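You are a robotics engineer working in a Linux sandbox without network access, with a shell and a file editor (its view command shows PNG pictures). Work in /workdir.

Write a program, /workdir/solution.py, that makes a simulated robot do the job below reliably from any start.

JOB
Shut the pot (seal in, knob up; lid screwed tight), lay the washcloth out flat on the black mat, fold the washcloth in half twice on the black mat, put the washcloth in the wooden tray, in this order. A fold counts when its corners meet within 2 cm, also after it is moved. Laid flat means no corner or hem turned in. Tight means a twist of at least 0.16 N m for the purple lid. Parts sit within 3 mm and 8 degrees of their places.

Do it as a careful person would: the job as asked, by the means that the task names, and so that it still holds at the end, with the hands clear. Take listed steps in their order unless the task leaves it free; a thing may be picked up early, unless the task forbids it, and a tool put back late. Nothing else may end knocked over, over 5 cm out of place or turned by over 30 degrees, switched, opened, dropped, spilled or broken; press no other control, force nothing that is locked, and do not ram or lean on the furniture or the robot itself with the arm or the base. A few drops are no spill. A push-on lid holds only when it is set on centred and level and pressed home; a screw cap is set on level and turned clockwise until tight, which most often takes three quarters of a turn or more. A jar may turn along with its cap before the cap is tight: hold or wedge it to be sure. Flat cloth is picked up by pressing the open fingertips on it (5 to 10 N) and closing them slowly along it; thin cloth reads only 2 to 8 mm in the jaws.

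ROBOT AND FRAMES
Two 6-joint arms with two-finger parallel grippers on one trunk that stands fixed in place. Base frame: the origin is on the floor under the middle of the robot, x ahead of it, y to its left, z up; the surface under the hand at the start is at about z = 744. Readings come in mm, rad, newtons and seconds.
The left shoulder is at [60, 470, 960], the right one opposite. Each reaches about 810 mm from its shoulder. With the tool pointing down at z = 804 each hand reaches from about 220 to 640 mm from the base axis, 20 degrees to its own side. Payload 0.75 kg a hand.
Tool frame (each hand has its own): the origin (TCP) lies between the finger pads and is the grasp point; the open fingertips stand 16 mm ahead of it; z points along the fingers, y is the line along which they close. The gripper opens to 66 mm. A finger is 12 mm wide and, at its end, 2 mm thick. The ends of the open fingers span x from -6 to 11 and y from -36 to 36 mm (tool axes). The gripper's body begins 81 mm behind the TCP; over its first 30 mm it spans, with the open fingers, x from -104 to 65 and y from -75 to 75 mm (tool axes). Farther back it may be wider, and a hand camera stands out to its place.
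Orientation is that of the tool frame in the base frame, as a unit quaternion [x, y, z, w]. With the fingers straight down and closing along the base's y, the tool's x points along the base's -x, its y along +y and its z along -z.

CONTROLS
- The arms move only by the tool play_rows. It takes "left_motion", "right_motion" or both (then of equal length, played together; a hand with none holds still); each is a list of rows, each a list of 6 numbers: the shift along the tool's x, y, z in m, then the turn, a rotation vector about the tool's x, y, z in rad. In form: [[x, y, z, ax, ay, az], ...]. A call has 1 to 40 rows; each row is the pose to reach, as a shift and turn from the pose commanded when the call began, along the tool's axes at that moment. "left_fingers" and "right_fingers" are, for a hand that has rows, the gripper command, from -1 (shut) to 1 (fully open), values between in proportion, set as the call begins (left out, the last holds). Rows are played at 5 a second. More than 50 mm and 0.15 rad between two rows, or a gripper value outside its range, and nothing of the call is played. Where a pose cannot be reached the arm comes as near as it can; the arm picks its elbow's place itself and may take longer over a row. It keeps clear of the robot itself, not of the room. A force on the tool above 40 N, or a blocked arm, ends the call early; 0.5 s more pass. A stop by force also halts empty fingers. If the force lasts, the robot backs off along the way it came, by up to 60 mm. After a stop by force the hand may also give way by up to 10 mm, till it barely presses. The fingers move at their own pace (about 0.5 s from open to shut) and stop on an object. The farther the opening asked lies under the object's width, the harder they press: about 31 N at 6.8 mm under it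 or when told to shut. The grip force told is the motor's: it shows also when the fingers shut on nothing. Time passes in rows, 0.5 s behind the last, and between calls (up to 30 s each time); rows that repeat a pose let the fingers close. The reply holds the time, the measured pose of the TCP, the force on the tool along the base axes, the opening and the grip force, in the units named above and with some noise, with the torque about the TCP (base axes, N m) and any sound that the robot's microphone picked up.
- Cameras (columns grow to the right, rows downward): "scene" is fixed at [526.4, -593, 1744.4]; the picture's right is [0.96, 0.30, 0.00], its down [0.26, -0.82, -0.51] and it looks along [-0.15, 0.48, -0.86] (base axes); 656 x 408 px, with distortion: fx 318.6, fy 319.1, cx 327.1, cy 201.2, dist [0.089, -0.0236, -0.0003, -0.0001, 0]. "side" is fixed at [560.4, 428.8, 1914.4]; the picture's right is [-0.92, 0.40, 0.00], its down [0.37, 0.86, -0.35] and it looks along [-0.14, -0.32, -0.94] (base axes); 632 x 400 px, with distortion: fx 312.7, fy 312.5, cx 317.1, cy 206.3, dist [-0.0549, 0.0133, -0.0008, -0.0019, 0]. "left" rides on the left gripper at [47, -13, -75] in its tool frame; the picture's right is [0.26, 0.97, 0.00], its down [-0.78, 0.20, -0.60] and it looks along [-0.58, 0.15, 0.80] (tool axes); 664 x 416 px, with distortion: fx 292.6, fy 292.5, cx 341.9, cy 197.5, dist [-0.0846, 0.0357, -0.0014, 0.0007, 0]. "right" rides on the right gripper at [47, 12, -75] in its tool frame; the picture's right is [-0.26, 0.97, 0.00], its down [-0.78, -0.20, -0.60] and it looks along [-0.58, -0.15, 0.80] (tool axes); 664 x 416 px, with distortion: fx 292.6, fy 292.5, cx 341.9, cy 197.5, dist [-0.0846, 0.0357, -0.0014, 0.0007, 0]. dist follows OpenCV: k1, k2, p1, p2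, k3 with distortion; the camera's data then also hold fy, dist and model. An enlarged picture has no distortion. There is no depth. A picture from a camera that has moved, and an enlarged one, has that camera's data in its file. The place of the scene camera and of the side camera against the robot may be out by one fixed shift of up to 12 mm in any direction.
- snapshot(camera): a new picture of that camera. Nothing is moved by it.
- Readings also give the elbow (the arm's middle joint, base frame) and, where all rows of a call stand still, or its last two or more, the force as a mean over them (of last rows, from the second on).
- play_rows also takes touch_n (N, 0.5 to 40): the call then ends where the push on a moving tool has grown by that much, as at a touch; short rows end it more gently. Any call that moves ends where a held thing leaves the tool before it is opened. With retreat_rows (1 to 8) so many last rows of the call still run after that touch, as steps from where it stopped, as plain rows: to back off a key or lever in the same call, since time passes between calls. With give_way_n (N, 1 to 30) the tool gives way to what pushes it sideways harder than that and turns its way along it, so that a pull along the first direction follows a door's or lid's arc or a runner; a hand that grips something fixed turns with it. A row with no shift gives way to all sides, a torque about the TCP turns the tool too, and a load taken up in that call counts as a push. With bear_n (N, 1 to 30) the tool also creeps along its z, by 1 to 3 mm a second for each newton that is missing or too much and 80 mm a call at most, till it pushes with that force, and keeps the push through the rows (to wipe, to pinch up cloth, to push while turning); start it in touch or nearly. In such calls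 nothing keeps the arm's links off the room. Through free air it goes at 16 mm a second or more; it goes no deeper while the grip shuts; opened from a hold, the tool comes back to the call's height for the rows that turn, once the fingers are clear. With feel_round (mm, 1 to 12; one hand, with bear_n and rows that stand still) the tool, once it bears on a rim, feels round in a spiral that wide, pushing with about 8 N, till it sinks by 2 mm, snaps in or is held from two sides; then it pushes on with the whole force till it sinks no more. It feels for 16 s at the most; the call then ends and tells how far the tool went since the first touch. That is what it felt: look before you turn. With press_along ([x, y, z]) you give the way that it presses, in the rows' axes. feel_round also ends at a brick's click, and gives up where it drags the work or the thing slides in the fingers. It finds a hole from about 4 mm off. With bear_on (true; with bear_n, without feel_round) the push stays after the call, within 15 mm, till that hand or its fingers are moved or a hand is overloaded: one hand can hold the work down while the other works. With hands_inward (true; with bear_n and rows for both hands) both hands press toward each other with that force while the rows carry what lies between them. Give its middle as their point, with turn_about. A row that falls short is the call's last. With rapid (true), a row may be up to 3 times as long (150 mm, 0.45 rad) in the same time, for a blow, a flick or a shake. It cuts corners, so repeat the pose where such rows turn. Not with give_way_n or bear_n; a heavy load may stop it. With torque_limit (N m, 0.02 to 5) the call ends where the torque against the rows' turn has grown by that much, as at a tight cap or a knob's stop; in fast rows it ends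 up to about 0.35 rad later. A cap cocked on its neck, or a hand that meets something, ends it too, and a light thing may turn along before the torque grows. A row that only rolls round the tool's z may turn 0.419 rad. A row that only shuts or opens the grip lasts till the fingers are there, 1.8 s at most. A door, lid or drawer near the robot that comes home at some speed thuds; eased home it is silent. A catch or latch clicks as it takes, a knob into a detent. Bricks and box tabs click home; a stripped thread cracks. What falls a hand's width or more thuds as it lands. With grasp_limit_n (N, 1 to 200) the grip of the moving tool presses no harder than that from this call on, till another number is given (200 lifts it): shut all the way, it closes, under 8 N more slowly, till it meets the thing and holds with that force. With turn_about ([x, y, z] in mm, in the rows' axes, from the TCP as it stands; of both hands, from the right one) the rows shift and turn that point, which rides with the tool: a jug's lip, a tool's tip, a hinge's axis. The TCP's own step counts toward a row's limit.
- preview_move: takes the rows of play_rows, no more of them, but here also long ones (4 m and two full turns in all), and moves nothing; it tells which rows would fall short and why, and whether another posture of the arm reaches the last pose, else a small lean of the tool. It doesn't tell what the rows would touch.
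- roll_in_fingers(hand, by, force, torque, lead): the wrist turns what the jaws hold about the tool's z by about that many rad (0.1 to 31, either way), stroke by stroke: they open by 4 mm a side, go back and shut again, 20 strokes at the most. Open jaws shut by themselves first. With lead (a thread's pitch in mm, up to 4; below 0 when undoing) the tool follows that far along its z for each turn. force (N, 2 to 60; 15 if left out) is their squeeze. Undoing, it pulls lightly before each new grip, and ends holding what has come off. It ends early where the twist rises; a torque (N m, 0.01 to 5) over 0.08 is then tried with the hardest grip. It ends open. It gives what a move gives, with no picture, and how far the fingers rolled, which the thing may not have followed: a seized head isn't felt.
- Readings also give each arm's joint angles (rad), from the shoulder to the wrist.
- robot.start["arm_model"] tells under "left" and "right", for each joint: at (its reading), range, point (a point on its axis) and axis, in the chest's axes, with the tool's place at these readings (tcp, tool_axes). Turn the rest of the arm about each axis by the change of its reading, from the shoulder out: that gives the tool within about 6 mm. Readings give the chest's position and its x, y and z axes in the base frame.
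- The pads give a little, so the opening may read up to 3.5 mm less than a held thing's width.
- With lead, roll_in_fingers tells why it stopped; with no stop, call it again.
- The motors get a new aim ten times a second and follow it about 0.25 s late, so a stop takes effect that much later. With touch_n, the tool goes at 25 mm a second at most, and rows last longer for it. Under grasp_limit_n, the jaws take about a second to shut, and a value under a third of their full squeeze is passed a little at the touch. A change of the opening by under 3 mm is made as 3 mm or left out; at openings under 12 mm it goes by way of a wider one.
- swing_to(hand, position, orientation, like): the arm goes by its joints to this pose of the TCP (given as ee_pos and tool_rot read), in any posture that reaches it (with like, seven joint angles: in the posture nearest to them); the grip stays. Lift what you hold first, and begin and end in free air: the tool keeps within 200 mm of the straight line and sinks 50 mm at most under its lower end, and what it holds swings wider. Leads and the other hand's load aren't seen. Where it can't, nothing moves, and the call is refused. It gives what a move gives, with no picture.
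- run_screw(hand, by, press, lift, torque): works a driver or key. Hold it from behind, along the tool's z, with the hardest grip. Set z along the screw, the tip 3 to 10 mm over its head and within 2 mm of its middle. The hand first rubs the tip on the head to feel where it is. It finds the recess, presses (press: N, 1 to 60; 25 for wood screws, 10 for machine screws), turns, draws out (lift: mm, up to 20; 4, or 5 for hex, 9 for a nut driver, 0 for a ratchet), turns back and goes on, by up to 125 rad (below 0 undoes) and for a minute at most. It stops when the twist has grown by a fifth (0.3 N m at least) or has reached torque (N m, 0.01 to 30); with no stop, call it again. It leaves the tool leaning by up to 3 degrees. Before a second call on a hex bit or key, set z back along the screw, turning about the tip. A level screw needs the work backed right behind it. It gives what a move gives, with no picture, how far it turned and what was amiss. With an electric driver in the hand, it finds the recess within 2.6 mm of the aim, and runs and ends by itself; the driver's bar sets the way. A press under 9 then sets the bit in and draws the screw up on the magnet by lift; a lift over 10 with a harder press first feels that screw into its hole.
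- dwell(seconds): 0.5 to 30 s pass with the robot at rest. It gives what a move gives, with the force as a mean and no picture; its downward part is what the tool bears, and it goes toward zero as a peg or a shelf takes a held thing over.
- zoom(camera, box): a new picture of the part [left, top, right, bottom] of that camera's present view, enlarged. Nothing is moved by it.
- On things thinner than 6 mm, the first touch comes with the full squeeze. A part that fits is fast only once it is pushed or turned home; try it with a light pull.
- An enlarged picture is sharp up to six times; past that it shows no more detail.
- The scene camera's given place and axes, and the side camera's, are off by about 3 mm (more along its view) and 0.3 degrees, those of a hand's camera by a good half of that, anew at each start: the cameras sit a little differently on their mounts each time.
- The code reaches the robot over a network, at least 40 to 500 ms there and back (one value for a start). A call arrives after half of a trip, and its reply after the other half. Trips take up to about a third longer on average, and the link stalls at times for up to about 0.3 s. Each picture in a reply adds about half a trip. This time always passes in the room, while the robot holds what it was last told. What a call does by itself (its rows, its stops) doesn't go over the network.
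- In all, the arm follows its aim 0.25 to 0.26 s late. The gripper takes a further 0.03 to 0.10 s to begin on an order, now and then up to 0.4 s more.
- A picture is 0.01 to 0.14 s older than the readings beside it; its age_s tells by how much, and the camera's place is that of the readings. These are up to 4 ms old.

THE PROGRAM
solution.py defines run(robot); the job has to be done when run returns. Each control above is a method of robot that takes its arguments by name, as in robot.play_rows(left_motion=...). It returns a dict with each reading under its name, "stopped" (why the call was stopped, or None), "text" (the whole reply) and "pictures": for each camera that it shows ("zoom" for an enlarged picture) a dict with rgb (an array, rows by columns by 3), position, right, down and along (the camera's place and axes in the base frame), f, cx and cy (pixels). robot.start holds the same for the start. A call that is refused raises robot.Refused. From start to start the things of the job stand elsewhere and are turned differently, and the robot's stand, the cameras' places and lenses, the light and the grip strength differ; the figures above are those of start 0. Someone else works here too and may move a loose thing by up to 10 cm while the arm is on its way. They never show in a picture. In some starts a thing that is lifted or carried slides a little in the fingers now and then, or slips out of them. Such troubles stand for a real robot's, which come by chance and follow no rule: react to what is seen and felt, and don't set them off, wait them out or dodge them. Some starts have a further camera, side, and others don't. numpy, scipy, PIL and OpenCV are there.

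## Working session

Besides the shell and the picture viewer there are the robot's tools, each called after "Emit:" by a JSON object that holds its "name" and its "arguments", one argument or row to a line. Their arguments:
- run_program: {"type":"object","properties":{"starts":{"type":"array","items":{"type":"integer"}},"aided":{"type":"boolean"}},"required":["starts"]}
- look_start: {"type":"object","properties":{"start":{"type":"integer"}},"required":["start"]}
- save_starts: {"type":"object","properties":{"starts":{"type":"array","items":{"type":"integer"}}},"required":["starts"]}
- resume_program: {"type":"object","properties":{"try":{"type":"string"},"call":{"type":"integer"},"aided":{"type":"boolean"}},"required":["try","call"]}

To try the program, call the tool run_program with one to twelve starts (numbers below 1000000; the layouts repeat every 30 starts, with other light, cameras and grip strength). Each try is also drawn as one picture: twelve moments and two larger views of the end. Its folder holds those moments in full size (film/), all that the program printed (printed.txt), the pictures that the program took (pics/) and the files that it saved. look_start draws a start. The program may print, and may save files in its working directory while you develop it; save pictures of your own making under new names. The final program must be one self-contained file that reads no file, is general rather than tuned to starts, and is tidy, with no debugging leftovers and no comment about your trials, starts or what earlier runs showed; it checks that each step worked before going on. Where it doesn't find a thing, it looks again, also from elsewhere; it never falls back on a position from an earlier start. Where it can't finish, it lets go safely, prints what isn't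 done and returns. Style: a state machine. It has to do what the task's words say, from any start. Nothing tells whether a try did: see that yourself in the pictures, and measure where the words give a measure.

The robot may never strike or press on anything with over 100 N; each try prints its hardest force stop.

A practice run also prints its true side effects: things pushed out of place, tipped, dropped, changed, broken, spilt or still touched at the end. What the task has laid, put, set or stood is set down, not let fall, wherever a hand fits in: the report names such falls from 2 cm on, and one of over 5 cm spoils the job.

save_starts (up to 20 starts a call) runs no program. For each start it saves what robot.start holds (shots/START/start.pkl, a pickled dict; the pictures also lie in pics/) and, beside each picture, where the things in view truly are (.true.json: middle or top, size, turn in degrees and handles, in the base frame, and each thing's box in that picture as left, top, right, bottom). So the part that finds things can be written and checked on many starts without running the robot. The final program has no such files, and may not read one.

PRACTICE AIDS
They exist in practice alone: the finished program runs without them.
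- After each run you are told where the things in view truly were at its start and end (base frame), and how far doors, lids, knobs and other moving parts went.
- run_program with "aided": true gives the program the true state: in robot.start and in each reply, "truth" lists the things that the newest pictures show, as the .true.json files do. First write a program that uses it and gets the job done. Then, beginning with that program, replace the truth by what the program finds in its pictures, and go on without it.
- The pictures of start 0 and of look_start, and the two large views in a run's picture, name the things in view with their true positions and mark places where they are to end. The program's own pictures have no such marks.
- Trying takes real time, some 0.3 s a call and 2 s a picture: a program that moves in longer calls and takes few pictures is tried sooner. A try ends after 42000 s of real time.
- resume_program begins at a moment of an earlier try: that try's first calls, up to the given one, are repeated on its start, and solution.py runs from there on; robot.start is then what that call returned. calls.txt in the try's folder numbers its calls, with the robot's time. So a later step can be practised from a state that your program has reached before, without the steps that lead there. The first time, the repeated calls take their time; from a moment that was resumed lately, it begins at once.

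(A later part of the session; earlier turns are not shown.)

```bash
cd /workdir && cat src/70_hand.py && cat exp/z1.py && cat queue.txt
```

```text
def stance(nip, z, yaw, lean=(0.0, 0.0)):
    """Where a hand's nip is, over the mat; which way its camera looks; which way, and how far, its fingers point out."""
    return np.r_[nip[:2], z, yaw, lean]


def stance_pose(at, nip):
    axes = tool_axes(at[3], length(at[4:]), bearing(at[4:]))
    return Pose(at[:3] + MAT_Z * UP - axes @ nip, axes)


class Pinch:
    """A planned pinch. A scoop has one fingertip on the cloth and the other beside its edge, which it slips under."""

    def __init__(self, landing, opening, inward, draw=(0.0, 0.0), press=6.0):
        self.stance, self.opening, self.inward = landing, opening, inward
        self.draw, self.press = at_height(draw, 0.0), press
        self.nip = lowest_nip(landing[4:] @ heading(landing[3]))
        self.slide = 0.0

    @property
    def pose(self):
        return stance_pose(self.stance, self.nip)


class Hand:
    """An arm that pinches and carries cloth, led by stances."""

    # The inner fingertip lands this far inside the hem: any deeper, and the hem is pinched double and stays creased.
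    SCOOP_DEPTH, SCOOP_MARGIN, SCOOP_DRAW = 19.0, 6.5, 7.0
    TIP_DEPTH, FULL_DEPTH = 17.0, 24.5
    # Between fingertips any closer together, the cloth is too stiff to buckle.
    RIDGE_OPENING = 44.0

    def __init__(self, arm):
        self.arm = arm
        self.stance = None
        self.pinch = None
        self.nip = lowest_nip(0.0)

    @property
    def place(self):
        pose = self.arm.pose
        return pose.p + pose.R @ self.nip

    @property
    def holds(self):
        return self.pinch is not None and self.arm.opening > 0.3

    def pose(self, at):
        """The stance's pose, leaning out or back and at last drawn in as reach demands."""
        outward = heading(self.arm.azimuth(at))
        for drawn in np.arange(0, 200, 8):
            for lean in sorted(np.arange(-0.6, 1.55 - at[4:] @ outward, 0.03), key=abs):
                pose = stance_pose(at + np.r_[-drawn * outward, 0, 0, lean * outward], self.nip)
                if self.arm.reaches(pose, self.arm.STRETCH - 5):
                    return pose
        raise Trouble(f"the {self.arm.name} hand cannot carry the cloth there")

    def level_stance(self, place, z, yaws, freedom, pitch=0.0, roll=np.zeros(2)):
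        """The stance with both fingertips level at place but for roll, near this pitch and one of these yaws.

        None if it is out of reach."""
        choices = []
        for yaw in yaws:
            yaw = self.arm.azimuth(place) + wrap(yaw - self.arm.azimuth(place))
            for change in np.arange(-freedom, freedom + 0.01, 0.1):
                for tilt in sorted(np.arange(-0.6, 0.9, 0.05), key=lambda tilt: abs(tilt - pitch - 0.01)):
                    side = across(heading(yaw + change))
                    choice = stance(place, z, yaw + change, tilt * heading(yaw + change) + (roll @ side) * side)
                    if self.arm.reaches(stance_pose(choice, lowest_nip(tilt)), self.arm.STRETCH + 15):
                        cost = tilt ** 2 + 2 * change ** 2 + 0.02 * abs(yaw - self.arm.azimuth(place))
                        choices.append((cost, len(choices), choice))
                        break
        return min(choices)[2] if choices else None

    def plan_scoop(self, spot, floor, ways=(-1, 1), depth=SCOOP_DEPTH, layers=1):
        """Shuts across this spot of the cloth's outline, with the outer fingertip rolled down to the floor.

        On a fold the inner fingertip is kept where it landed, or it would drag the top layer along."""
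        opening, inward, thickness = depth + self.SCOOP_MARGIN, spot.inward, layers * CLOTH_THICKNESS
        middle = spot.place + (depth - opening / 2) * inward
        yaws = [bearing(inward) + way * np.pi / 2 for way in ways]
        landing = self.level_stance(middle, floor + 0.5 + thickness / 2, yaws, 0.4, roll=thickness / opening * inward)
        if landing is None:
            return None
        inner = across(heading(landing[3]))
        inner *= np.sign(inner @ inward)
        return Pinch(landing, opening, inward, (self.SCOOP_DRAW if layers == 1 else opening / 2) * inner)

    def plan_straddle(self, corner):
        """Shuts across a corner from the floor on both sides of it, and so takes all of its layers."""
        landing = self.level_stance(corner.place + F['d'] * corner.inward, 0.0, [bearing(-corner.inward) + F['skew']], 0.1)
        return None if landing is None else Pinch(landing, F['w'], corner.inward)

    def plan_ridge(self, spot, depth, z, way, pitch=0.0):
        """Shuts along the rim, so that the cloth rises in a ridge. way is 1 with the camera looking inwards, else -1."""
        landing = self.level_stance(spot.place + depth * spot.inward, z, [bearing(way * spot.inward)], 0.1, pitch)
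        return None if landing is None else Pinch(landing, self.RIDGE_OPENING, spot.inward)

    def plan_spine(self, spot):
        """A ridge pinch squarely on a fold that has been rolled outwards: the fingertips first roll it back."""
        pinch = self.plan_ridge(spot, 0.5, 2.5, -1, -0.1)
        if pinch is not None:
            pinch.nip, pinch.slide = lowest_nip(0.0), F['slide']
            pinch.draw = at_height(F['draw'] * spot.inward, 0.0)
        return pinch

    def plan_clamp(self, spot, z):
        """Shuts across a thick, rounded fold from just over the cloth, and so takes all of its layers."""
        landing = self.level_stance(spot.place + 4 * spot.inward, z, [bearing(spot.inward) - np.pi / 2], 0.1)
        return None if landing is None else Pinch(landing, self.RIDGE_OPENING, spot.inward, press=0.0)


class Hem:
    """A hem that both hands hold by its scooped corners.

    Its axis is the bearing from the right hand to the left. A hand's flip tells how far the cloth has swung
    over under it: SAME_FACE as it was scooped, HANGING, or TURNED_OVER."""

    SAME_FACE, HANGING, TURNED_OVER = -1.0, 0.0, 1.0

    def __init__(self, corners, ways):
        """ways: for each hand, which way this hem ran from its corner when that was scooped."""
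        self.width = CLOTH_SIDE
        self.sides, self.yaws, self.twists = {}, {}, {}
        for hand, way in ways.items():
            corner, pinch = corners[hand], hand.pinch
            side = self.sides[hand] = np.sign(across(way) @ corner.inward)
            self.width -= max((pinch.stance[:2] - corner.place) @ way, 8.0)
            self.yaws[hand] = pinch.stance[3] - bearing(pinch.inward) + side * np.pi / 2
            self.twists[hand] = side * np.clip(np.arcsin(np.clip(way @ pinch.inward, -1, 1)), 0.0, 1.1)

    def stances(self, middle, z, axis, flips=HANGING):
        found = {}
        for hand, twist in self.twists.items():
            hanging = wrap(self.yaws[hand] + axis + (hand.arm.side + 1) * np.pi / 2)
            flip = flips[hand] if isinstance(flips, dict) else flips
            found[hand] = stance(middle + hand.arm.side * self.width / 2 * heading(axis), z, hanging + flip * twist)
        return found

    def trailing(self):
        """The flips with which the cloth lies to the right of the axis."""
        return {hand: self.SAME_FACE if side == hand.arm.side else self.TURNED_OVER
                for hand, side in self.sides.items()}


class Hands:
    """What both hands do with cloth."""

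    GRIP, LOOSE = 30.0, 26.0

    def __init__(self, rig):
        self.rig = rig
        self.left, self.right = self.both = Hand(rig.left), Hand(rig.right)

    def hover(self, pinches):
        """Brings each open hand over the place of its pinch, a little back so that its camera sees that."""
        if None in pinches.values():
            raise Trouble("the cloth is out of reach")
        paths = {}
        for hand, pinch in pinches.items():
            goal = pinch.pose
            above = within_reach(hand.arm, goal.shifted(at_height(-20 * heading(pinch.stance[3]), 10.0) - 62 * goal.R[:, 2]))
            paths[hand.arm] = [halfway(hand.arm, hand.arm.pose, above), above]
        if self.rig.move(paths, openings={arm: FULL_OPENING for arm in paths}, rest=2):
            raise Trouble("the hand did not get to the cloth")

    def land(self, pinches):
        """Presses the open fingertips down for each hand's pinch, all at once."""
        if None in pinches.values():
            raise Trouble("the cloth is out of reach")
        approach, landing = {}, {}
        for hand, pinch in pinches.items():
            arm, goal = hand.arm, pinch.pose
            pressed = arm.pushing(goal, -pinch.press * UP)
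            approach[arm] = [goal.shifted(10 * UP - 22 * goal.R[:, 2]), arm.pushing(goal, 12 * UP), arm.pushing(goal, 5 * UP)]
            landing[arm] = [arm.pushing(goal, 2 * UP), goal, pressed, pressed.shifted(pinch.draw)]
        if (self.rig.move(approach, openings={hand.arm: pinch.opening for hand, pinch in pinches.items()}, rest=1)
                or self.rig.move(landing, speed=30, rest=1, touching=True)):
            raise Trouble("the hand did not get to the cloth")

    def pinch(self, pinches):
        """Lands the fingertips and shuts them."""
        self.land(pinches)
        for hand, pinch in pinches.items():
            if pinch.slide:
                self.slide(hand, pinch, pinch.slide, pinch.press)
            hand.pinch, hand.nip = pinch, pinch.nip
            log("  landed", hand.arm.name, pinch.stance[:3], "off", hand.place - pinch.stance[:3] - MAT_Z * UP, "yaw", np.degrees(pinch.stance[3]), "lean", np.degrees(pinch.stance[4:]), "roll", np.degrees(hand.arm.pose.R[:2, 2] @ pinch.inward), hand.arm.force)  # DEV
        self.rig.shut([hand.arm for hand in pinches], self.GRIP)
        for hand, pinch in pinches.items():
            hand.stance = np.r_[hand.place - MAT_Z * UP, pinch.stance[3:]]
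            log("  shut", hand.arm.name, hand.arm.opening, "moved", hand.stance[:3] - pinch.stance[:3], "roll", np.degrees(hand.arm.pose.R[:2, 2] @ pinch.inward), hand.arm.force)  # DEV
        peek(self.rig, [hand.arm for hand in pinches])  # DEV

    def carry(self, stops, speed=150.0, rest=1):
        """Leads the hands, in step, through the stops; each stop gives their stances."""
        hands = list(stops[0])
        goals = {hand.arm: [] for hand in hands}
        for stop in stops:
            changes = np.array([stop[hand] - hand.stance for hand in hands])
            steps = int(max(np.abs(changes[:, :3]).max() / 60, np.abs(changes[:, 3:]).max() / 0.4)) + 1
            for hand in hands:
                goals[hand.arm] += [hand.pose(s) for s in np.linspace(hand.stance, stop[hand], steps + 1)[1:]]
                hand.stance = stop[hand]
        stopped = self.rig.move(goals, speed=speed, rest=rest)
        for hand in hands: log("  carried", hand.arm.name, hand.arm.opening, hand.place - MAT_Z * UP, "off", hand.place - hand.stance[:3] - MAT_Z * UP, "yaw", np.degrees(hand.stance[3]), "tilt", np.degrees(tilt_of(hand.arm.pose.R)))  # DEV
        if stopped or not all(hand.holds for hand in hands):
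            raise Trouble("the cloth slipped or the hand was stopped")

    def raised(self, hands, z):
        return {hand: np.r_[hand.stance[:2], z, hand.stance[3:]] for hand in hands}

    def release(self, hands, opening=32.0):
        """Opens the fingers and lifts them off the cloth."""
        arms = [hand.arm for hand in hands]
        self.rig.still(arms, 2, {arm: opening for arm in arms})
        for hand in hands:
            hand.pinch = None
        self.rig.move({arm: within_reach(arm, arm.pose.shifted(60 * UP)) for arm in arms}, speed=80)

    def lay_corners(self, outward):
        """Lets the scooped corners go and brushes each over, across the fingers and outwards."""
        self.rig.still([hand.arm for hand in self.both], 2, {hand.arm: self.LOOSE for hand in self.both})
        paths = {}
        for hand in self.both:
            hand.pinch = None
            way = across(heading(hand.stance[3]))
            way *= np.sign(way @ outward)
            low = 5 + abs(hand.arm.pose.R[2, 1]) * self.LOOSE / 2
            paths[hand.arm] = [hand.pose(np.r_[hand.stance[:2] + distance * way, height, hand.stance[3:]])
                               for distance, height in ((4, low), (20, low), (24, low + 60))]
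        self.rig.move(paths, speed=70)

    def slide(self, hand, pinch, distance, press):
        """Slides the landed fingertips inwards, and the top layer with them; they end pressing with this force."""
        arm, way = hand.arm, at_height(pinch.inward, 0.0)
        start, aim = arm.pose.tip, distance * way
        for _ in range(3):
            goal = pinch.pose.shifted(aim)
            if self.rig.move({arm: arm.pushing(goal, 2 * way - 3 * UP)}, speed=30, rest=2, touching=True):
                raise Trouble("the hand was stopped on the cloth")
            short = distance * way - at_height(arm.pose.tip - start, 0.0)
            log("  slid", arm.pose.tip - start, arm.force)  # DEV
            if length(short) < 3.5:
                break
            aim += short
        goal = Pose.with_tip(at_height(arm.pose.tip, goal.tip[2]), goal.R)
        self.rig.move({arm: arm.pushing(goal, -press * UP)}, speed=30, rest=1, touching=True)

    def pull_back(self, hand, pinch, distance):
        """Lands the open fingertips as for this pinch, slides the top layer inwards and leaves it there."""
        self.land({hand: pinch})
        self.slide(hand, pinch, distance, 0.0)
        here = Pose(hand.arm.pose.p, pinch.pose.R)
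        self.rig.move({hand.arm: [here.shifted(5 * UP), here.shifted(30 * UP)]}, speed=60)

    def set_down(self, mat):
        """Lowers whatever is still held, and lets go."""
        hands = [hand for hand in self.both if hand.pinch is not None]
        lower = {hand: stance(mat.place(np.clip(mat.local(hand.place), -MAT_HALF, MAT_HALF)), 25, hand.stance[3])
                 for hand in hands if hand.holds and hand.place[2] > MAT_Z + 45}
        if lower:
            self.rig.move({hand.arm: hand.pose(at) for hand, at in lower.items()}, speed=120)
        if hands:
            self.release(hands)


F.update(side=1, f1=1, own=0, u0=50, D=60, turn=175, zt=140, sd=16, along=14, zend=8, stow=1, back=0, sroll=0.3, dx=0, ly=0.45)
def snap(rig, name, centre, half=110, top=800):
    box = np.array([[centre[0] + a * half, centre[1] + b * half, z] for a in (-1, 1) for b in (-1, 1) for z in (744, top)])
    dump(name, rig.look_at('scene', box).rgb); rel(rig, name)
def own(rig, name):
    if F.get('own', 1): dump(name + '_own', np.hstack([rig.look(n).rgb for n in (LEFT, RIGHT)]))
def experiment(job):
    self = job.cloth; rig = job.rig; hands = self.hands; s = F['side']
    if self.sheet.sides.min() > 200: self.fold_once(); ck(job, 'fold_twice')
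    sheet = self.sheet
    far, near = hands.both[::s]
    A, B = (sheet.far_left, sheet.near_left) if s > 0 else (sheet.far_right, sheet.near_right)
    rel(rig, 'start')
    U = np.array([0.0, s])
    def plan(hand, c):
        if hand is far: return hand.plan_straddle(c)
        return hand.plan_scoop(c.beside(c.leg_along(-U), F['along']), 0.0, (s,), F['sd'], 2)
    seen = self.take({far: A, near: B}, plan, CLOTH_Z + 1.5); rel(rig, 'pinched')
    first = {h: h.stance.copy() for h in hands.both}
    inset = {h: (first[h][:2] - seen[h].place) for h in hands.both}; log('inset', inset.values())
    def at(u, z, apart=1.0, shift=None):
        out = {}
        for h, f in first.items():
            lean = np.array([0.0 if h is far else F['sroll'], -h.arm.side * F['ly']]) * apart
            out[h] = stance([f[0] + F['dx'], s * u + inset[h][1]] + (np.zeros(2) if shift is None else shift[h]), z, f[3], lean)
        return out
    uh, u0, D = s * A.place[1], F['u0'], F['D']
    hands.carry([at(uh - 5, 30, 0.5), at(uh - 40, 130), at(u0 + D - 60, 305), at(u0 + D, 305)], 130, rest=5)
    snap(rig, 'hang', far.place - [70, 0, 0], 110, 1060)
    hands.carry([at(u0 + D - 10, 272), at(u0 + D - 80, 228), at(u0 - F['turn'], F['zt'])], 110, rest=2)
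    snap(rig, 'tail', [far.place[0] - 70, s * (u0 - 60)], 130, 900)
    own(rig, 'turn'); hands.carry([at(u0 - 143, 140), at(u0 - 85, 108)], 100, rest=2); own(rig, 'mid')
    hands.carry([at(u0 - 45, 62)], 100, rest=2); own(rig, 'over')
    snap(rig, 'over', [far.place[0] - 70, s * (u0 - 60)], 110, 850)
    c = true_corners(rig); tail = c[np.argsort(c[:, 2])[:2]].mean(0)[:2]
    d = tail - (far.stance[:2] - inset[far]); log('tail', tail, 'd', d)
    shift = {far: d * [1, 0], near: d * [1, 0]}; u1 = s * tail[1] + F['back']
    hands.carry([at(u1 - 15, 28, 0.7, shift), at(u1, F['zend'], 0.5, shift)], 70, rest=2); rel(rig, 'placed')
    hands.release(hands.both)
    self.look(np.array([far.stance[0] - 64, s * (u1 - 74)]), 150)
    rel(rig, "fold2"); shots(rig, "fold2", self.sheet.places)
    if F['stow']: ck(job, 'stow'); self.stow(); self.check_stowed()
['121', dict(d=20, w=66), dict(d=25, w=66)]
```

```bash
cd /workdir && cat src/90_main.py src/dev.py
```

```text
class Job:
    """The state machine. Each state does one step, checks it and returns the next state."""

    STEPS = ("shut the pot", "lay the washcloth flat", "fold the washcloth twice", "put the washcloth in the tray")
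    # For each state: how often it may be entered, and the state to go on with after trouble in it.
    STATES = {
        "survey": (3, "survey"),
        "look_into_pot": (10, "look_into_pot"),
        "insert_seal": (5, "look_into_pot"),
        "press_seal": (4, "look_into_pot"),
        "set_lid_on": (5, "set_lid_on"),
        "turn_lid": (10, "turn_lid"),
        "find_cloth": (20, "find_cloth"),
        "judge_cloth": (40, "find_cloth"),
        "trail": (16, "find_cloth"),
        "stretch": (12, "find_cloth"),
        "lay": (12, "find_cloth"),
        "fold_once": (6, "find_cloth"),
        "fold_twice": (5, "find_cloth"),
        "stow": (4, "find_cloth"),
    }

    def __init__(self, robot):
        self.rig = Rig(robot)
        self.pot = self.cloth = None
        self.entered = dict.fromkeys(self.STATES, 0)
        self.steps_done = 0
        self.lid_turned = 0.0
        self.mends = 0

    def run(self, state="survey"):
        while state is not None and self.entered[state] < self.STATES[state][0]:
            enter_state(self, state)  # DEV
            self.entered[state] += 1
            try:
                state = getattr(self, state)()
            except Trouble as trouble:
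                print(f"{state}: {trouble}")
                note_trouble(self, state, trouble)  # DEV
                self.let_go()
                state = self.STATES[state][1]
        self.let_go()
        park(self.rig)
        left = self.STEPS[self.steps_done:]
        print("Not done: " + "; ".join(left) if left else "Done.")

    def let_go(self):
        """Sets down what the hands hold."""
        try:
            if self.cloth is not None:
                self.cloth.hands.set_down(self.cloth.mat)
            elif self.pot is not None:
                self.pot.put_back()
        except Trouble as trouble:
            print(f"letting go: {trouble}")

    def survey(self):
        rig = self.rig
        mat = find_mat(rig.first["scene"])
        if mat is None:
            park(rig)
            mat = find_mat(rig.look("scene"))
        if mat is None:
            raise Trouble("the mat was not found")
        note_mat(rig, mat)  # DEV
        if not calibrate_arms(rig, mat):
            raise Trouble("the hands' cameras do not agree on the mat")
        park(rig)
        walls = table_ends([rig.first["scene"], rig.look("scene")], mat) + [5, 22]
        log("walls", walls - mat.centre)  # DEV
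        for arm in rig.arms:
            arm.walls = walls
        self.pot = PotWork(rig, mat)
        if PARAMS.get("skip_pot"): return skip_pot(self)  # DEV
        return "look_into_pot"

    def look_into_pot(self):
        empty = self.pot.find_open_pot()
        self.pot.make_room()
        return "insert_seal" if empty else "press_seal"

    def insert_seal(self):
        self.pot.insert_seal()
        return "look_into_pot"

    def press_seal(self):
        self.pot.press_seal()
        return "set_lid_on"

    def set_lid_on(self):
        self.pot.pot = self.pot.hover(POT, self.pot.pot)
        self.pot.set_lid_on()
        return "turn_lid"

    def turn_lid(self):
        turned, resisted = self.pot.turn_lid()
        self.lid_turned += turned
        if not resisted or self.lid_turned < 1.5 * np.pi:
            return "turn_lid"
        self.steps_done = 1
        self.cloth = ClothWork(self.rig, self.pot.mat, self.pot.hover(CAPPED_POT, self.pot.pot))
        return "find_cloth"

    def find_cloth(self):
        self.steps_done = 1
        self.cloth.look()
        return "judge_cloth"

    def judge_cloth(self):
        """Picks the least that will get the cloth flat; two mends in a row that fail mean starting afresh."""
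        cloth = self.cloth
        if cloth.lies_flat:
            self.steps_done = 2
            return "fold_once"
        self.mends += 1
        if self.mends <= 4 and cloth.view.area > 0.6 * CLOTH_SIDE ** 2 and cloth.take_hem():
            return "lay"
        return "trail"

    def trail(self):
        self.mends = 0
        self.cloth.pick_up()
        if self.cloth.trail():
            return "stretch"
        self.let_go()
        return "find_cloth"

    def stretch(self):
        self.cloth.stretch()
        self.cloth.take_neighbour()
        return "lay"

    def lay(self):
        self.cloth.lay()
        return "judge_cloth"

    def fold_once(self):
        self.mends = 0
        self.cloth.fold_once()
        return "fold_twice"

    def fold_twice(self):
        self.cloth.fold_twice()
        self.steps_done = 3
        return "stow"

    def stow(self):
        self.cloth.stow()
        self.cloth.check_stowed()
        self.steps_done = 4
        return None


def run(robot):
    return dev_run(robot)  # DEV
    Job(robot).run()
import pickle, time, io, traceback  # DEV
np.set_printoptions(precision=1, suppress=True, linewidth=220)  # DEV
_DEV = dict(calls=0, t=0.0, truth={}, f=None, quiet=False, t0=time.time())  # DEV
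TRUTH = _DEV['truth']  # DEV
def log(*a):  # DEV
    if _DEV['quiet']: print(*a); return  # DEV
    if _DEV['f'] is None: _DEV['f'] = open('log.txt', 'w')  # DEV
    a = [round(float(x), 2) if isinstance(x, (float, np.floating)) else x for x in a]  # DEV
    print('[%d %.0fs]' % (_DEV['calls'], _DEV['t']), *a, file=_DEV['f'], flush=True)  # DEV
def note_reply(control, args, r):  # DEV
    _DEV['reply'] = r; _DEV['calls'] += 1; _DEV['t'] = r.get('time', _DEV['t'])  # DEV
    for t in r.get('truth') or []: TRUTH[t['name']] = t  # DEV
    if r.get('stopped'): log('   stopped:', r['stopped'])  # DEV
    extra = {k: v for k, v in r.items() if not (k in ('stopped', 'text', 'time', 'truth', 'pictures', 'taken', 'arm_model', 'stops so far') or k.startswith(('left_', 'right_', 'chest')) or 'joints allow' in k or 'of its own' in k)}  # DEV
    if extra: log('   told:', extra)  # DEV
def note_picture(camera, p):  # DEV
    d = {k: v for k, v in vars(p).items() if k not in ('rgb', 'colour', 'hidden')}  # DEV
    d = {k: (v.p, v.R) if isinstance(v, Pose) else v for k, v in d.items()}  # DEV
    p.number = _DEV['calls']  # DEV
    _DEV.setdefault('pics', {})[_DEV['calls']] = dict(d, camera=camera, truth=dict(TRUTH), rgb=cv2.imencode('.png', p.rgb)[1] if _DEV.get('keep') else None, hidden=cv2.imencode('.png', (p.hidden > .5).astype(np.uint8))[1] if _DEV.get('keep') else None)  # DEV
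def keep(name, value):  # DEV
    pickle.dump(value, open(name + '.pkl', 'wb'))  # DEV
def dump(name, rgb):  # DEV
    if not _DEV['quiet']: cv2.imwrite('d%03d_%s.jpg' % (_DEV['calls'], name), np.nan_to_num(rgb).astype(np.uint8)[..., ::-1])  # DEV
def finish_dev():  # DEV
    keep('pics', _DEV.get('pics', {})); keep('lags', _DEV.get('lags', [])); log('real seconds', time.time() - _DEV['t0'])  # DEV
def checkpoint(name, thing):  # DEV
    import copyreg  # DEV
    class P(pickle.Pickler):  # DEV
        def persistent_id(self, o):  # DEV
            if o is _DEV.get('robot'): return 'robot'  # DEV
            if isinstance(o, type) and globals().get(o.__name__) is o and o.__module__ == Pose.__module__: return o.__name__  # DEV
    P(open('ck_%s.pkl' % name, 'wb')).dump((thing, _DEV['calls'], dict(TRUTH))); log('checkpoint', name)  # DEV
def restore(path):  # DEV
    class U(pickle.Unpickler):  # DEV
        def persistent_load(self, i): return _DEV.get('robot') if i == 'robot' else globals()[i]  # DEV
    thing, _DEV['calls'], t = U(open(path, 'rb')).load(); TRUTH.update(t)  # DEV
    return thing  # DEV
def dump_view(v, pictures, seen, z):  # DEV
    plan = v.plan; ims = [np.nan_to_num(plan.draw(p, z, p.rgb.astype(np.float32))) * (0.4 + 0.6 * s[..., None]) for p, s in zip(pictures, seen)]  # DEV
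    ims = [np.ascontiguousarray(i.astype(np.uint8)) for i in ims]  # DEV
    if v.found:  # DEV
        for im in ims:  # DEV
            cv2.polylines(im, [plan.cell(v.outline).round().astype(np.int32)], True, (255, 0, 0), 1)  # DEV
            for c in v.corners + v.true_corners:  # DEV
                q = plan.cell(c.place).astype(int).tolist(); cv2.circle(im, q, 4, (0, 255, 0) if c.score > .45 else (255, 0, 255), 1)  # DEV
                cv2.putText(im, '%.1f' % c.score, (q[0] + 5, q[1]), 0, .35, (255, 255, 255))  # DEV
        x = plan.cell(v.outline); a = np.maximum(x.min(0).astype(int) - 30, 0); b = x.max(0).astype(int) + 30  # DEV
        ims = [i[a[1]:b[1], a[0]:b[0]] for i in ims]  # DEV
        log('view area %.2f' % (v.area / 90000), [(c.place.round().astype(int).tolist(), int(np.degrees(c.angle)), round(float(c.score), 1), c.hems) for c in v.true_corners])  # DEV
    v.image = np.hstack(ims); dump('view', v.image)  # DEV
def dump_round(part, picture, foot):  # DEV
    im = picture.rgb.copy()  # DEV
    for r, h in part.circles:  # DEV
        for q in picture.project(foot + r * part.RING + h * UP)[::2]: cv2.circle(im, tuple(q.round().astype(int).tolist()), 1, (0, 255, 0), -1)  # DEV
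    _DEV['round'] = im; dump(part.name.replace(' ', '_'), im)  # DEV
def note_lag(arm, lag, end, path, bad):  # DEV
    e = np.linalg.lstsq(arm.jacobian(arm.reading), arm.reading.twist_to(end), rcond=None)[0]  # DEV
    _DEV.setdefault('lags', []).append(dict(n=_DEV['calls'], arm=arm.name, old=arm.lag, new=lag, e=e, rows=len(path), rest=sum(p is path[-1] for p in path) - 1, bad=bool(bad) or bool(arm.strain.any()), p=arm.reading.p, q=_DEV['reply'].get(arm.name + '_joint angles')))  # DEV
PARAMS = {}; F = dict(d=12, w=52, skew=0, cd=24, cl=3, slide=11, draw=0, bias=2.5, pull=22, ld=6)  # DEV
class Halt(Exception): pass  # DEV
def true_corners(rig): return np.array(TRUTH['washcloth']['own_corners']) + rig.off  # DEV
def note_mat(rig, mat): rig.off = np.r_[mat.centre - TRUTH['black mat']['top'][:2], 0] if 'black mat' in TRUTH else np.zeros(3); log('mat', mat.centre, np.degrees(mat.yaw), 'off', rig.off)  # DEV
def corner_error(rig, p):  # DEV
    if 'washcloth' not in TRUTH: return None  # DEV
    d = p - true_corners(rig)[:, :2]; return d[np.argmin(np.linalg.norm(d, axis=1))]  # DEV
def hang_truth(rig, tip):  # DEV
    if 'washcloth' in TRUTH: c = true_corners(rig); return 'true', round(tip[2] - c[:, 2].min()), 'held at', np.sort(np.linalg.norm(c - tip, axis=1)).round()  # DEV
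def log_cloth(rig, look=False):  # DEV
    if 'washcloth' not in TRUTH: return  # DEV
    if look: show_hands(rig, 'end', 90)  # DEV
    c = true_corners(rig); t = TRUTH['washcloth']; d = np.linalg.norm(c[:, None] - c, axis=2)  # DEV
    line = ('cloth', (c - [0, 0, MAT_Z]).round(0).astype(int).tolist(), 'open', t['lies_open'], 'top', t['top_z'] - MAT_Z, 'pairs %.0f all %.0f' % (min(max(d[0, 1], d[2, 3]), max(d[0, 3], d[1, 2])), d.max()))  # DEV
    if line != _DEV.get('line'): log(*line)  # DEV
    _DEV['line'] = line  # DEV
def show_hands(rig, name, half):  # DEV
    if not PARAMS.get('peek'): return  # DEV
    box = np.array([a.pose.tip + [x * half, y * half * .5, z] for a in rig.arms for x in (-1, 1) for y in (-1, 1) for z in (MAT_Z - a.pose.tip[2], 0)])  # DEV
    dump(name, rig.look_at('scene', box).rgb)  # DEV
def peek(rig, arms):  # DEV
    if not PARAMS.get('peek'): return  # DEV
    ims = []  # DEV
    for a in arms:  # DEV
        box = np.array([a.pose.tip + a.pose.R @ [x * 20, y * 32, 0] for x in (-1, 1) for y in (-1, 1)]); ims.append(cv2.resize(rig.look_at(a.name, box).rgb, (332, 208)))  # DEV
    dump('peek', np.hstack(ims)); log_cloth(rig)  # DEV
def rel(rig, what):  # DEV
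    if 'washcloth' not in TRUTH or not PARAMS.get('peek'): return  # DEV
    rig.look('scene', [300, 180, 360, 220]); c = true_corners(rig) - [0, 0, MAT_Z]  # DEV
    if not hasattr(rig, 'order') or what == 'flat':  # DEV
        if what != 'flat': return  # DEV
        m = c.mean(0); rig.order = [int(np.argmax((c - m)[:, :2] @ d)) for d in ([1, -1], [-1, -1], [-1, 1], [1, 1])]  # DEV
    c = c[rig.order]; r = lambda v: str(v.round().astype(int).tolist()).replace(' ', ''); d = np.linalg.norm(c[:, None] - c, axis=2)  # DEV
    if what == 'flat' or d[0, 1] < 80: log('REL', what, *(rig.order if what == 'flat' else ()), 'BR', r(c[0]), 'TR-BR', r(c[1] - c[0]), 'BL', r(c[3]), 'TL-BL', r(c[2] - c[3]), *(('BL-BR', r(c[3] - c[0]), 'ALL %.1f' % d.max(), 'xy %.1f' % np.linalg.norm(c[:, None, :2] - c[:, :2], axis=2).max()) if d.max() < 100 else ()))  # DEV
def shots(rig, name, places, half=45):  # DEV
    if not PARAMS.get('peek'): return  # DEV
    boxes = [np.array([[p[0] + a * half, p[1] + b * half, z] for a in (-1, 1) for b in (-1, 1) for z in (744, 770)]) for p in places]  # DEV
    dump(name, np.hstack([cv2.resize(rig.look_at('scene', box).rgb[:, 120:540], (250, 247)) for box in boxes]))  # DEV
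def enter_state(job, state):  # DEV
    log('STATE', state, job.entered[state] + 1)  # DEV
    if state in ('look_into_pot', 'press_seal', 'set_lid_on', 'turn_lid') or (state == 'find_cloth' and not job.entered[state]):  # DEV
        for n in ('body butter pot', 'white seal', 'purple lid'):  # DEV
            if n in TRUTH: t = TRUTH[n]; log('  T', n[-4:], t.get('centre'), 'yaw', t.get('yaw'), 'tilt', t.get('tilt'), t.get('foot_top_z'))  # DEV
    if state in PARAMS.get('halt_at', ()) and _DEV.get('begun') or _DEV['t'] - _DEV['t_first'] > PARAMS.get('halt_time', 1e9): raise Halt(state)  # DEV
    _DEV['begun'] = True  # DEV
    if PARAMS.get('checkpoints') and state not in ('survey', 'look_into_pot', 'press_seal'): ck(job, state)  # DEV
def ck(job, state):  # DEV
    r = job.rig.call('dwell', seconds=0.5); name = '%03d_%s' % (_DEV['calls'], state); checkpoint(name, (job, state))  # DEV
    open('ck.idx', 'a').write(repr((name, r['time'], list(r['left_ee_pos']) + list(r['right_ee_pos']))) + '\n')  # DEV
def note_trouble(job, state, trouble):  # DEV
    log('TROUBLE', state, trouble)  # DEV
    if PARAMS.get('peek'): dump('trouble', job.rig.look('scene').rgb); log_cloth(job.rig)  # DEV
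    if state in PARAMS.get('halt_trouble', ()): raise Halt(state)  # DEV
def skip_pot(job):  # DEV
    job.cloth = ClothWork(job.rig, job.pot.mat, np.array(TRUTH['body butter pot']['centre']) + job.rig.off); return 'find_cloth'  # DEV
def variant():  # DEV
    import glob, os  # DEV
    Q = eval(open('/workdir/queue.txt').read())  # DEV
    n = len(set(os.path.basename(d)[:3] for d in glob.glob('/workdir/runs/*') if os.path.basename(d)[:3] >= Q[0] and os.path.exists(d + '/log.txt') and os.path.realpath(d) != os.path.realpath('.')))  # DEV
    log('VAR', n, Q[1 + n]); return Q[1 + n]  # DEV
def dev_run(robot):  # DEV
    import glob, os  # DEV
    _DEV['robot'] = robot; _DEV['keep'] = PARAMS.get('keep', True); s = robot.start; _DEV['t_first'] = s.get('time', 0)  # DEV
    try:  # DEV
        if s.get('time', 0) < 1:  # DEV
            note_reply('start', {}, s); _DEV['calls'] = 0; job, state = Job(robot), 'survey'  # DEV
        else:  # DEV
            here = np.r_[s['left_ee_pos'], s['right_ee_pos']]  # DEV
            found = [(abs(t - s['time']) + np.abs(here - p).max(), os.path.dirname(f) + '/ck_%s.pkl' % n) for f in glob.glob('/workdir/runs/*/ck.idx') for n, t, p in map(eval, open(f))]  # DEV
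            job, state = restore(min(found)[1]); _DEV['t'] = s['time']; log('resumed', min(found))  # DEV
        if job.cloth is not None: job.cloth.misses = 0  # DEV
        if PARAMS.get('queue'): PARAMS.update(variant())  # DEV
        for k, v in PARAMS.items():  # DEV
            if k in globals().get('F', ()): F[k] = v  # DEV
            if '.' in k: setattr(globals()[k.split('.')[0]], k.split('.')[1], v)  # DEV
        if 'experiment' in globals(): return experiment(job)  # DEV
        job.run(PARAMS.get('state', state)); log('END steps', job.steps_done)  # DEV
    except Halt as h: log('HALT', h)  # DEV
    except Exception: log(traceback.format_exc()); print('EXC')  # DEV
    finally: finish_dev()  # DEV
```

```bash
cd /workdir && cat src/30_arm.py src/10_geometry.py
```

```text
class Arm:
    """One arm: its geometry, its calibration and the play that friction gives its joints."""

    PLAY = np.array([1.2, 10.5, 6.5, 0.8, 3.2, 2.4]) / 1000
    STIFFNESS = np.array([72, 265, 227, 47, 78, 12]) * 1000.0
    # Joint offsets, sag, shoulder shift, link lengths, and the camera mount's turn and shift.
    SPREAD = np.r_[0.02, 0.015, 0.015, 0.06, 0.06, 0.08, [0.008] * 3, 10, 10, 5, 2.5, 2.5, [0.005] * 3, [1.5] * 3]
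    STRETCH = 575.0
    BODY = np.array([[x, y, z] for x, y in ((-104, -35), (-104, 35), (65, -40), (65, 40), (0, -75), (0, 75))
                     for z in (-81, -140)], float)

    def __init__(self, name, start):
        model = start["arm_model"][name]
        points = np.array(model["point"], float)
        self.name = name
        self.side = 1.0 if name == LEFT else -1.0
        self.shoulder = np.array(start["chest position"]) + points[1]
        self.upper, self.fore = length(points[3] - points[1]), length(points[5] - points[3])
        self.hand = length(model["tcp"] - points[5])
        self.calibration = np.zeros(len(self.SPREAD))
        self.lag = np.zeros(6)
        self.strain = np.zeros(6)
        self.fingers = None
        self.walls = np.full(2, np.inf)
        self.read(start)
        self.mount = self.reading.inverse() @ Picture(start["pictures"][name]).pose

    def read(self, reply):
        rotation = Rotation.from_quat(reply[self.name + "_tool_rot"]).as_matrix()
        self.reading = Pose(reply[self.name + "_ee_pos"], rotation)
        self.opening = reply[self.name + "_opening"]
        self.force = np.array(reply.get(self.name + "_mean force", reply[self.name + "_force"]))
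        self.moment = np.array(reply[self.name + "_moment"])

    @property
    def pose(self):
        return self.true_pose(self.reading)

    def wrist(self, pose):
        return pose.p - self.hand * pose.R[:, 2]

    def joints(self, pose):
        """The six joint axes, and a point on each, with the tool at this pose."""
        wrist = self.wrist(pose)
        span = wrist - self.shoulder
        pitch = unit([-span[1], span[0], 0.0])
        distance = min(length(span), self.upper + self.fore - 1)
        bend = np.arccos((self.upper ** 2 + distance ** 2 - self.fore ** 2) / (2 * self.upper * distance))
        elbow = self.shoulder + self.upper * turn(-bend * pitch) @ unit(span)
        forearm = unit(wrist - elbow)
        axes = np.array([UP, pitch, pitch, forearm, unit(np.cross(forearm, pose.R[:, 2])), pose.R[:, 2]])
        return axes, np.array([self.shoulder, self.shoulder, elbow, wrist, wrist, wrist])

    def jacobian(self, pose):
        axes, points = self.joints(pose)
        return np.hstack([axes, np.cross(axes, pose.p - points)]).T

    def true_pose(self, reading, calibration=None, joints=None):
        x = self.calibration if calibration is None else calibration
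        axes, points = joints or self.joints(reading)
        load = (points[3] + reading.p) / 2
        levers = (np.cross(load - points, -UP) * axes).sum(axis=1) / 400
        angles = x[:6] + np.array([0, x[6], x[7], x[8], x[8], 0]) * levers
        p, R = reading.p, reading.R
        for axis, point, angle in zip(axes[::-1], points[::-1], angles[::-1]):
            joint = turn(axis * angle)
            p, R = point + joint @ (p - point), joint @ R
        return Pose(p + x[9:12] + x[12] * unit(points[2] - points[1]) + x[13] * axes[3], R)

    def reading_for(self, pose, rounds=3):
        reading = pose
        for _ in range(rounds):
            reading = reading @ self.true_pose(reading).inverse() @ pose
        return reading

    def true_mount(self, calibration=None):
        x = self.calibration if calibration is None else calibration
        return self.mount.twisted(x[14:20])

    def place_picture(self, picture):
        """Gives a picture from this hand its calibrated pose."""
        if not hasattr(picture, "reading"):
            picture.reading = picture.pose @ self.mount.inverse()
        picture.tool = self.true_pose(picture.reading)
        picture.pose = picture.tool @ self.true_mount()

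    def calibrate(self, pictures, mat, reaches):
        """Fits the calibration to the mat's edges; returns how many edge points agree."""
        joints = [self.joints(picture.reading) for picture in pictures]
        for reach in reaches:
            matches = [mat.match_edge(picture, reach) for picture in pictures]

            def misses(x):
                mount = self.true_mount(x)
                return np.concatenate([match.misses(self.true_pose(match.picture.reading, x, j) @ mount)
                                       for match, j in zip(matches, joints)])

            self.calibration = robust_fit(misses, self.SPREAD, self.calibration, max(1.5, reach / 8), rounds=3)
            for picture in pictures:
                self.place_picture(picture)
        errors = np.abs(misses(self.calibration))
        log("calibrate", self.name, len(errors), (errors < 1.5).sum(), np.median(errors).round(2), np.degrees(self.calibration[:9]), self.calibration[9:14], np.degrees(self.calibration[14:17]), self.calibration[17:])  # DEV
        return int((errors < 1.5).sum())

    def reaches(self, pose, stretch=STRETCH):
        body = pose.p + self.BODY @ pose.R.T
        if (length(self.wrist(pose) - self.shoulder) > stretch + 40
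                or (body[:, :2] > self.walls - 8).any() or body[:, 2].min() < MAT_Z + 15):
            return False
        reading = self.reading_for(pose, 1)
        axes, points = self.joints(reading)
        span = points[3] - self.shoulder
        roll = np.arccos(np.clip(axes[4] @ reading.R[:, 1], -1, 1))
        bend = np.arccos(axes[3] @ axes[5])
        return (length(span) < stretch and length(span[:2]) > 120
                and points[2, 2] - self.shoulder[2] > 0.185 * self.upper
                and 0.3 < bend < 2.05 and roll < 2.8 and axes[4] @ axes[1] > 0.3)

    def balls(self):
        """Centres and radii of balls that fill the arm as it stands."""
        pose = self.pose
        points = self.joints(pose)[1]
        chain = [(points[1], 70), (points[2], 65), (points[3], 60), (pose.p - 120 * pose.R[:, 2], 105),
                 (pose.p - 45 * pose.R[:, 2], 55), (pose.tip, 8 + self.opening / 2)]
        return [(a + (b - a) * t, r + (s - r) * t)
                for (a, r), (b, s) in zip(chain, chain[1:]) for t in np.linspace(0, 1, 8)]

    def azimuth(self, point):
        return bearing(np.asarray(point)[:2] - self.shoulder[:2])

    def roll(self, pose):
        """The hand's yaw, were it not leaning, from the arm's own heading."""
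        upright = turn(tilt_of(pose.R) * unit(np.cross(pose.R[:, 2], -UP))) @ pose.R
        return wrap(bearing(-upright[:, 0]) - self.azimuth(pose.p))

    def pushing(self, pose, force):
        """The pose to aim at for the soft joints to push with this force at the fingertips of pose."""
        jacobian = self.jacobian(pose)
        torques = jacobian.T @ np.r_[np.cross(pose.tip - pose.p, force), force]
        return pose.twisted(jacobian @ (torques / self.STIFFNESS))

    @property
    def aim(self):
        """Where the hand would be if it touched nothing."""
        return self.true_pose(self.reading.twisted(self.strain))

    @property
    def command(self):
        """What the motors were last told, as a reading."""
        free = self.reading.twisted(self.strain)
        return free.twisted(self.jacobian(free) @ self.lag)

    def rows(self, poses):
        """Rows that lead through these poses, with each joint's play taken up, and the play that is left."""
        previous, command = self.reading.twisted(self.strain), self.command
        lag, rows = self.lag, [np.zeros(6)]
        for pose in poses:
            reading = self.reading_for(pose)
            jacobian = self.jacobian(reading)
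            change = np.linalg.lstsq(jacobian, previous.twist_to(reading), rcond=None)[0]
            lag = np.clip(lag + change * self.PLAY / 0.0006, -self.PLAY, self.PLAY)
            row = command.inverse() @ reading.twisted(jacobian @ lag)
            spin = rotation_vector(row.R)
            spin += 2 * np.pi * unit(spin) * np.round((rows[-1][3:] - spin) @ unit(spin) / (2 * np.pi))
            step = np.r_[row.p / 1000, spin] - rows[-1]
            rows.append(rows[-1] + step / max(1, length(step[:3]) / 0.049, length(step[3:]) / 0.147))
            previous = reading
        return np.round(rows[1:], 5).tolist(), lag


class Rig:
    """The robot: calibrated moves and pictures."""

    def __init__(self, robot):
        self.robot = robot
        self.left, self.right = Arm(LEFT, robot.start), Arm(RIGHT, robot.start)
        self.arms = (self.left, self.right)
        self.first = {name: Picture(data) for name, data in robot.start["pictures"].items()}
        self.fixed = {name: picture.pose for name, picture in self.first.items() if name not in (LEFT, RIGHT)}
        self.reply = robot.start

    def other(self, arm):
        return self.right if arm is self.left else self.left

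    def call(self, control, **arguments):
        try:
            self.reply = getattr(self.robot, control)(**arguments)
        except self.robot.Refused as refusal:
            raise Trouble(f"{control} was refused: {refusal}") from refusal
        note_reply(control, arguments, self.reply)  # DEV
        if LEFT + "_ee_pos" in self.reply:
            for arm in self.arms:
                arm.read(self.reply)
        return self.reply

    def play(self, paths, openings=None, touching=False, **options):
        """Plays a pose a row for each arm in paths; returns why it stopped early, if it did."""
        count = max(len(path) for path in paths.values())
        for first in range(0, count, 40):
            arguments, lags, ends = dict(options), {}, {}
            for arm, path in paths.items():
                poses = (path + path[-1:] * (count - len(path)))[first:first + 40]
                arguments[arm.name + "_motion"], lags[arm] = arm.rows(poses)
                ends[arm] = arm.reading_for(poses[-1])
                if openings and arm in openings:
                    arguments[arm.name + "_fingers"] = float(np.clip(2 * openings[arm] / FULL_OPENING - 1, -1, 1))
            reply = self.call("play_rows", **arguments)
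            stopped = reply["stopped"] or next((key for key in reply if "out of reach" in key), None)
            for arm in paths:
                note_lag(arm, lags[arm], ends[arm], paths[arm], touching or stopped)  # DEV
                if not stopped:
                    arm.lag, arm.strain = lags[arm], touching * arm.reading.twist_to(ends[arm])
                elif "row's line" in stopped:
                    arm.lag = lags[arm]
                else:
                    arm.lag, arm.strain = np.zeros(6), np.zeros(6)
            if stopped:
                return stopped
        return None

    def move(self, goals, speed=170.0, rest=0, **options):
        """Leads each arm in straight legs through its goal or list of goals, all in step."""
        legs = {arm: [arm.aim] + (goal if isinstance(goal, list) else [goal]) for arm, goal in goals.items()}
        count = max(len(stops) for stops in legs.values())
        paths = {arm: [] for arm in goals}
        for k in range(1, count):
            starts = {arm: stops[min(k - 1, len(stops) - 1)] for arm, stops in legs.items()}
            twists = {arm: starts[arm].twist_to(stops[min(k, len(stops) - 1)]) for arm, stops in legs.items()}
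            rows = max(max(length(t[3:]) / (speed / 5), length(t[:3]) / 0.12) for t in twists.values())
            rows = max(1, int(np.ceil(rows)))
            for arm in goals:
                paths[arm] += [starts[arm].twisted(twists[arm] * i / rows) for i in range(1, rows + 1)]
        return self.play({arm: path + path[-1:] * rest for arm, path in paths.items()}, **options)

    def settle(self, arm, pose, tolerance=1.2, **options):
        """Moves the hand to pose and corrects what it falls short by."""
        for _ in range(3):
            stopped = self.move({arm: pose}, rest=2, **options)
            log("   settle", arm.pose.twist_to(pose)[3:], np.degrees(arm.pose.twist_to(pose)[:3]))  # DEV
            if stopped or length(arm.pose.p - pose.p) < tolerance:
                break
        return stopped

    def press(self, arm, pose, force):
        """Presses down on what the hand meets at pose, till about that force is read."""
        asked = 0.4 * force
        for _ in range(6):
            stopped = self.move({arm: arm.pushing(pose, -asked * UP)}, speed=40, rest=2, touching=True)
            log("   press", asked, arm.force, pose.twist_to(arm.pose)[3:])  # DEV
            if stopped or force - arm.force[2] < 2.0:
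                break
            asked += 0.55 * (force - arm.force[2])
        return stopped

    def ease(self, arms):
        """Takes the push off without moving the hands."""
        motions = {}
        for arm in arms:
            row = arm.command.inverse() @ arm.reading
            whole = np.r_[row.p / 1000, rotation_vector(row.R)]
            motions[arm.name + "_motion"] = [(whole * share).tolist() for share in (0.25, 0.5, 0.75, 1.0)]
            arm.lag, arm.strain = np.zeros(6), np.zeros(6)
        self.call("play_rows", **motions)

    def shut(self, arms, force=200, rows=3):
        """Shuts the fingers where they stand."""
        aims = {arm: arm.reading.twisted(arm.strain) for arm in arms}
        self.still(arms, rows, {arm: 0 for arm in arms}, grasp_limit_n=force)
        for arm in arms:
            arm.strain = arm.reading.twist_to(aims[arm])

    def still(self, arms, rows=1, openings=None, **options):
        """Rows that stand still, to work the fingers or to bear on something."""
        for arm in arms:
            options[arm.name + "_motion"] = [[0.0] * 6] * rows
            if openings and arm in openings:
                options[arm.name + "_fingers"] = float(np.clip(2 * openings[arm] / FULL_OPENING - 1, -1, 1))
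        return self.call("play_rows", **options)["stopped"]

    def look(self, camera, box=None):
        """A picture, enlarged if a box is given, with its calibrated pose."""
        if box is None:
            data = self.call("snapshot", camera=camera)["pictures"][camera]
        else:
            data = self.call("zoom", camera=camera, box=[int(round(v)) for v in box])["pictures"]["zoom"]
        picture = Picture(data, self.first[camera].table_colour)
        if camera in self.fixed:
            picture.pose = self.fixed[camera]
        else:
            getattr(self, camera).place_picture(picture)
        self.mark_hidden(camera, picture)
        note_picture(camera, picture)  # DEV
        return picture

    def mark_hidden(self, camera, picture):
        """Marks the pixels in which the robot itself shows."""
        picture.hidden = np.zeros(picture.rgb.shape[:2], np.float32)
        for arm in self.arms:
            if arm.name != camera:
                for centre, radius in arm.balls():
                    depth = (centre - picture.pose.p) @ picture.pose.R[:, 2]
                    if depth > radius:
                        pixel = picture.project(centre).astype(int).tolist()
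                        cv2.circle(picture.hidden, pixel, int(picture.focal[0] * radius / depth), 1.0, -1)
            elif arm.fingers is not None:
                pixels = np.indices(picture.size).T
                whole = self.first[camera].project(picture.pose.p + picture.rays(pixels), picture.pose)
                picture.hidden = np.fmax(picture.hidden, picture.sample(whole, arm.fingers))

    def look_at(self, camera, points):
        """The part of a camera's view that holds these points, enlarged."""
        first = self.first[camera]
        if camera in self.fixed:
            pose = self.fixed[camera]
        else:
            pose = getattr(self, camera).pose @ getattr(self, camera).true_mount()
        pixels = np.clip(first.project(points, pose), 0, first.size)
        low, high = pixels.min(axis=0), pixels.max(axis=0)
        if (high - low).min() < 12:
            return self.look(camera)
        return self.look(camera, np.r_[low, high])


"""Shut the pot, spread the washcloth on the mat, fold it twice and lay it in the tray.

Lengths are in mm and angles in rad. Places are in the base frame as the scene camera
shows it; each arm is calibrated into that frame by looking at the mat.
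"""
from copy import copy
from itertools import chain

import cv2
import numpy as np
from scipy.spatial.transform import Rotation

LEFT, RIGHT = "left", "right"
UP = np.array([0.0, 0.0, 1.0])

MAT_Z = 744.0
TABLE_Z = 740.0
MAT_HALF = np.array([210.0, 215.0])

FINGER_TIP = 16.0
FULL_OPENING = 66.0


class Trouble(Exception):
    """A step did not work."""


def unit(v):
    v = np.asarray(v, float)
    return v / (np.linalg.norm(v, axis=-1, keepdims=True) + 1e-12)


def length(v):
    return float(np.linalg.norm(v))


def turn(rotation_vector):
    return cv2.Rodrigues(np.asarray(rotation_vector, float))[0]


def rotation_vector(matrix):
    return Rotation.from_matrix(matrix).as_rotvec()


def heading(angle):
    return np.array([np.cos(angle), np.sin(angle)])


def bearing(v):
    return float(np.arctan2(v[1], v[0]))


def across(v):
    return np.stack([-v[..., 1], v[..., 0]], axis=-1)


def wrap(angle, period=2 * np.pi):
    return (angle + period / 2) % period - period / 2


def at_height(xy, z):
    xy = np.asarray(xy, float)[..., :2]
    return np.concatenate([xy, np.broadcast_to(z, xy.shape[:-1])[..., None]], axis=-1)


def tool_axes(yaw, tilt=0.0, towards=None):
    """Fingers down, the camera looking along yaw; the tips then swung out by tilt."""
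    towards = yaw if towards is None else towards
    swing = turn(tilt * np.array([np.sin(towards), -np.cos(towards), 0.0]))
    return swing @ turn(yaw * UP) @ np.diag([-1.0, 1.0, -1.0])


def tilt_of(axes):
    return float(np.arccos(np.clip(-axes[2, 2], -1, 1)))


def lowest_nip(tilt):
    """Where the fingertips meet the table, in the tool frame: at their lower corner if the hand leans."""
    return np.array([2.5 + 7 * np.clip(tilt / 0.25, -1.0, 1.0), 0.0, FINGER_TIP])


class Pose:
    def __init__(self, p, R):
        self.p = np.array(p, float)
        self.R = np.array(R, float)

    def __matmul__(self, other):
        return Pose(self.p + self.R @ other.p, self.R @ other.R)

    def inverse(self):
        return Pose(-self.R.T @ self.p, self.R.T)

    def shifted(self, shift):
        return Pose(self.p + shift, self.R)

    def twisted(self, twist):
        """Turned about its own origin by twist[:3] and shifted by twist[3:], in base axes."""
        return Pose(self.p + twist[3:], turn(twist[:3]) @ self.R)

    def twist_to(self, other):
        return np.r_[rotation_vector(other.R @ self.R.T), other.p - self.p]

    @property
    def tip(self):
        return self.p + FINGER_TIP * self.R[:, 2]

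    @staticmethod
    def with_tip(tip, R):
        return Pose(np.asarray(tip, float) - FINGER_TIP * R[:, 2], R)
```

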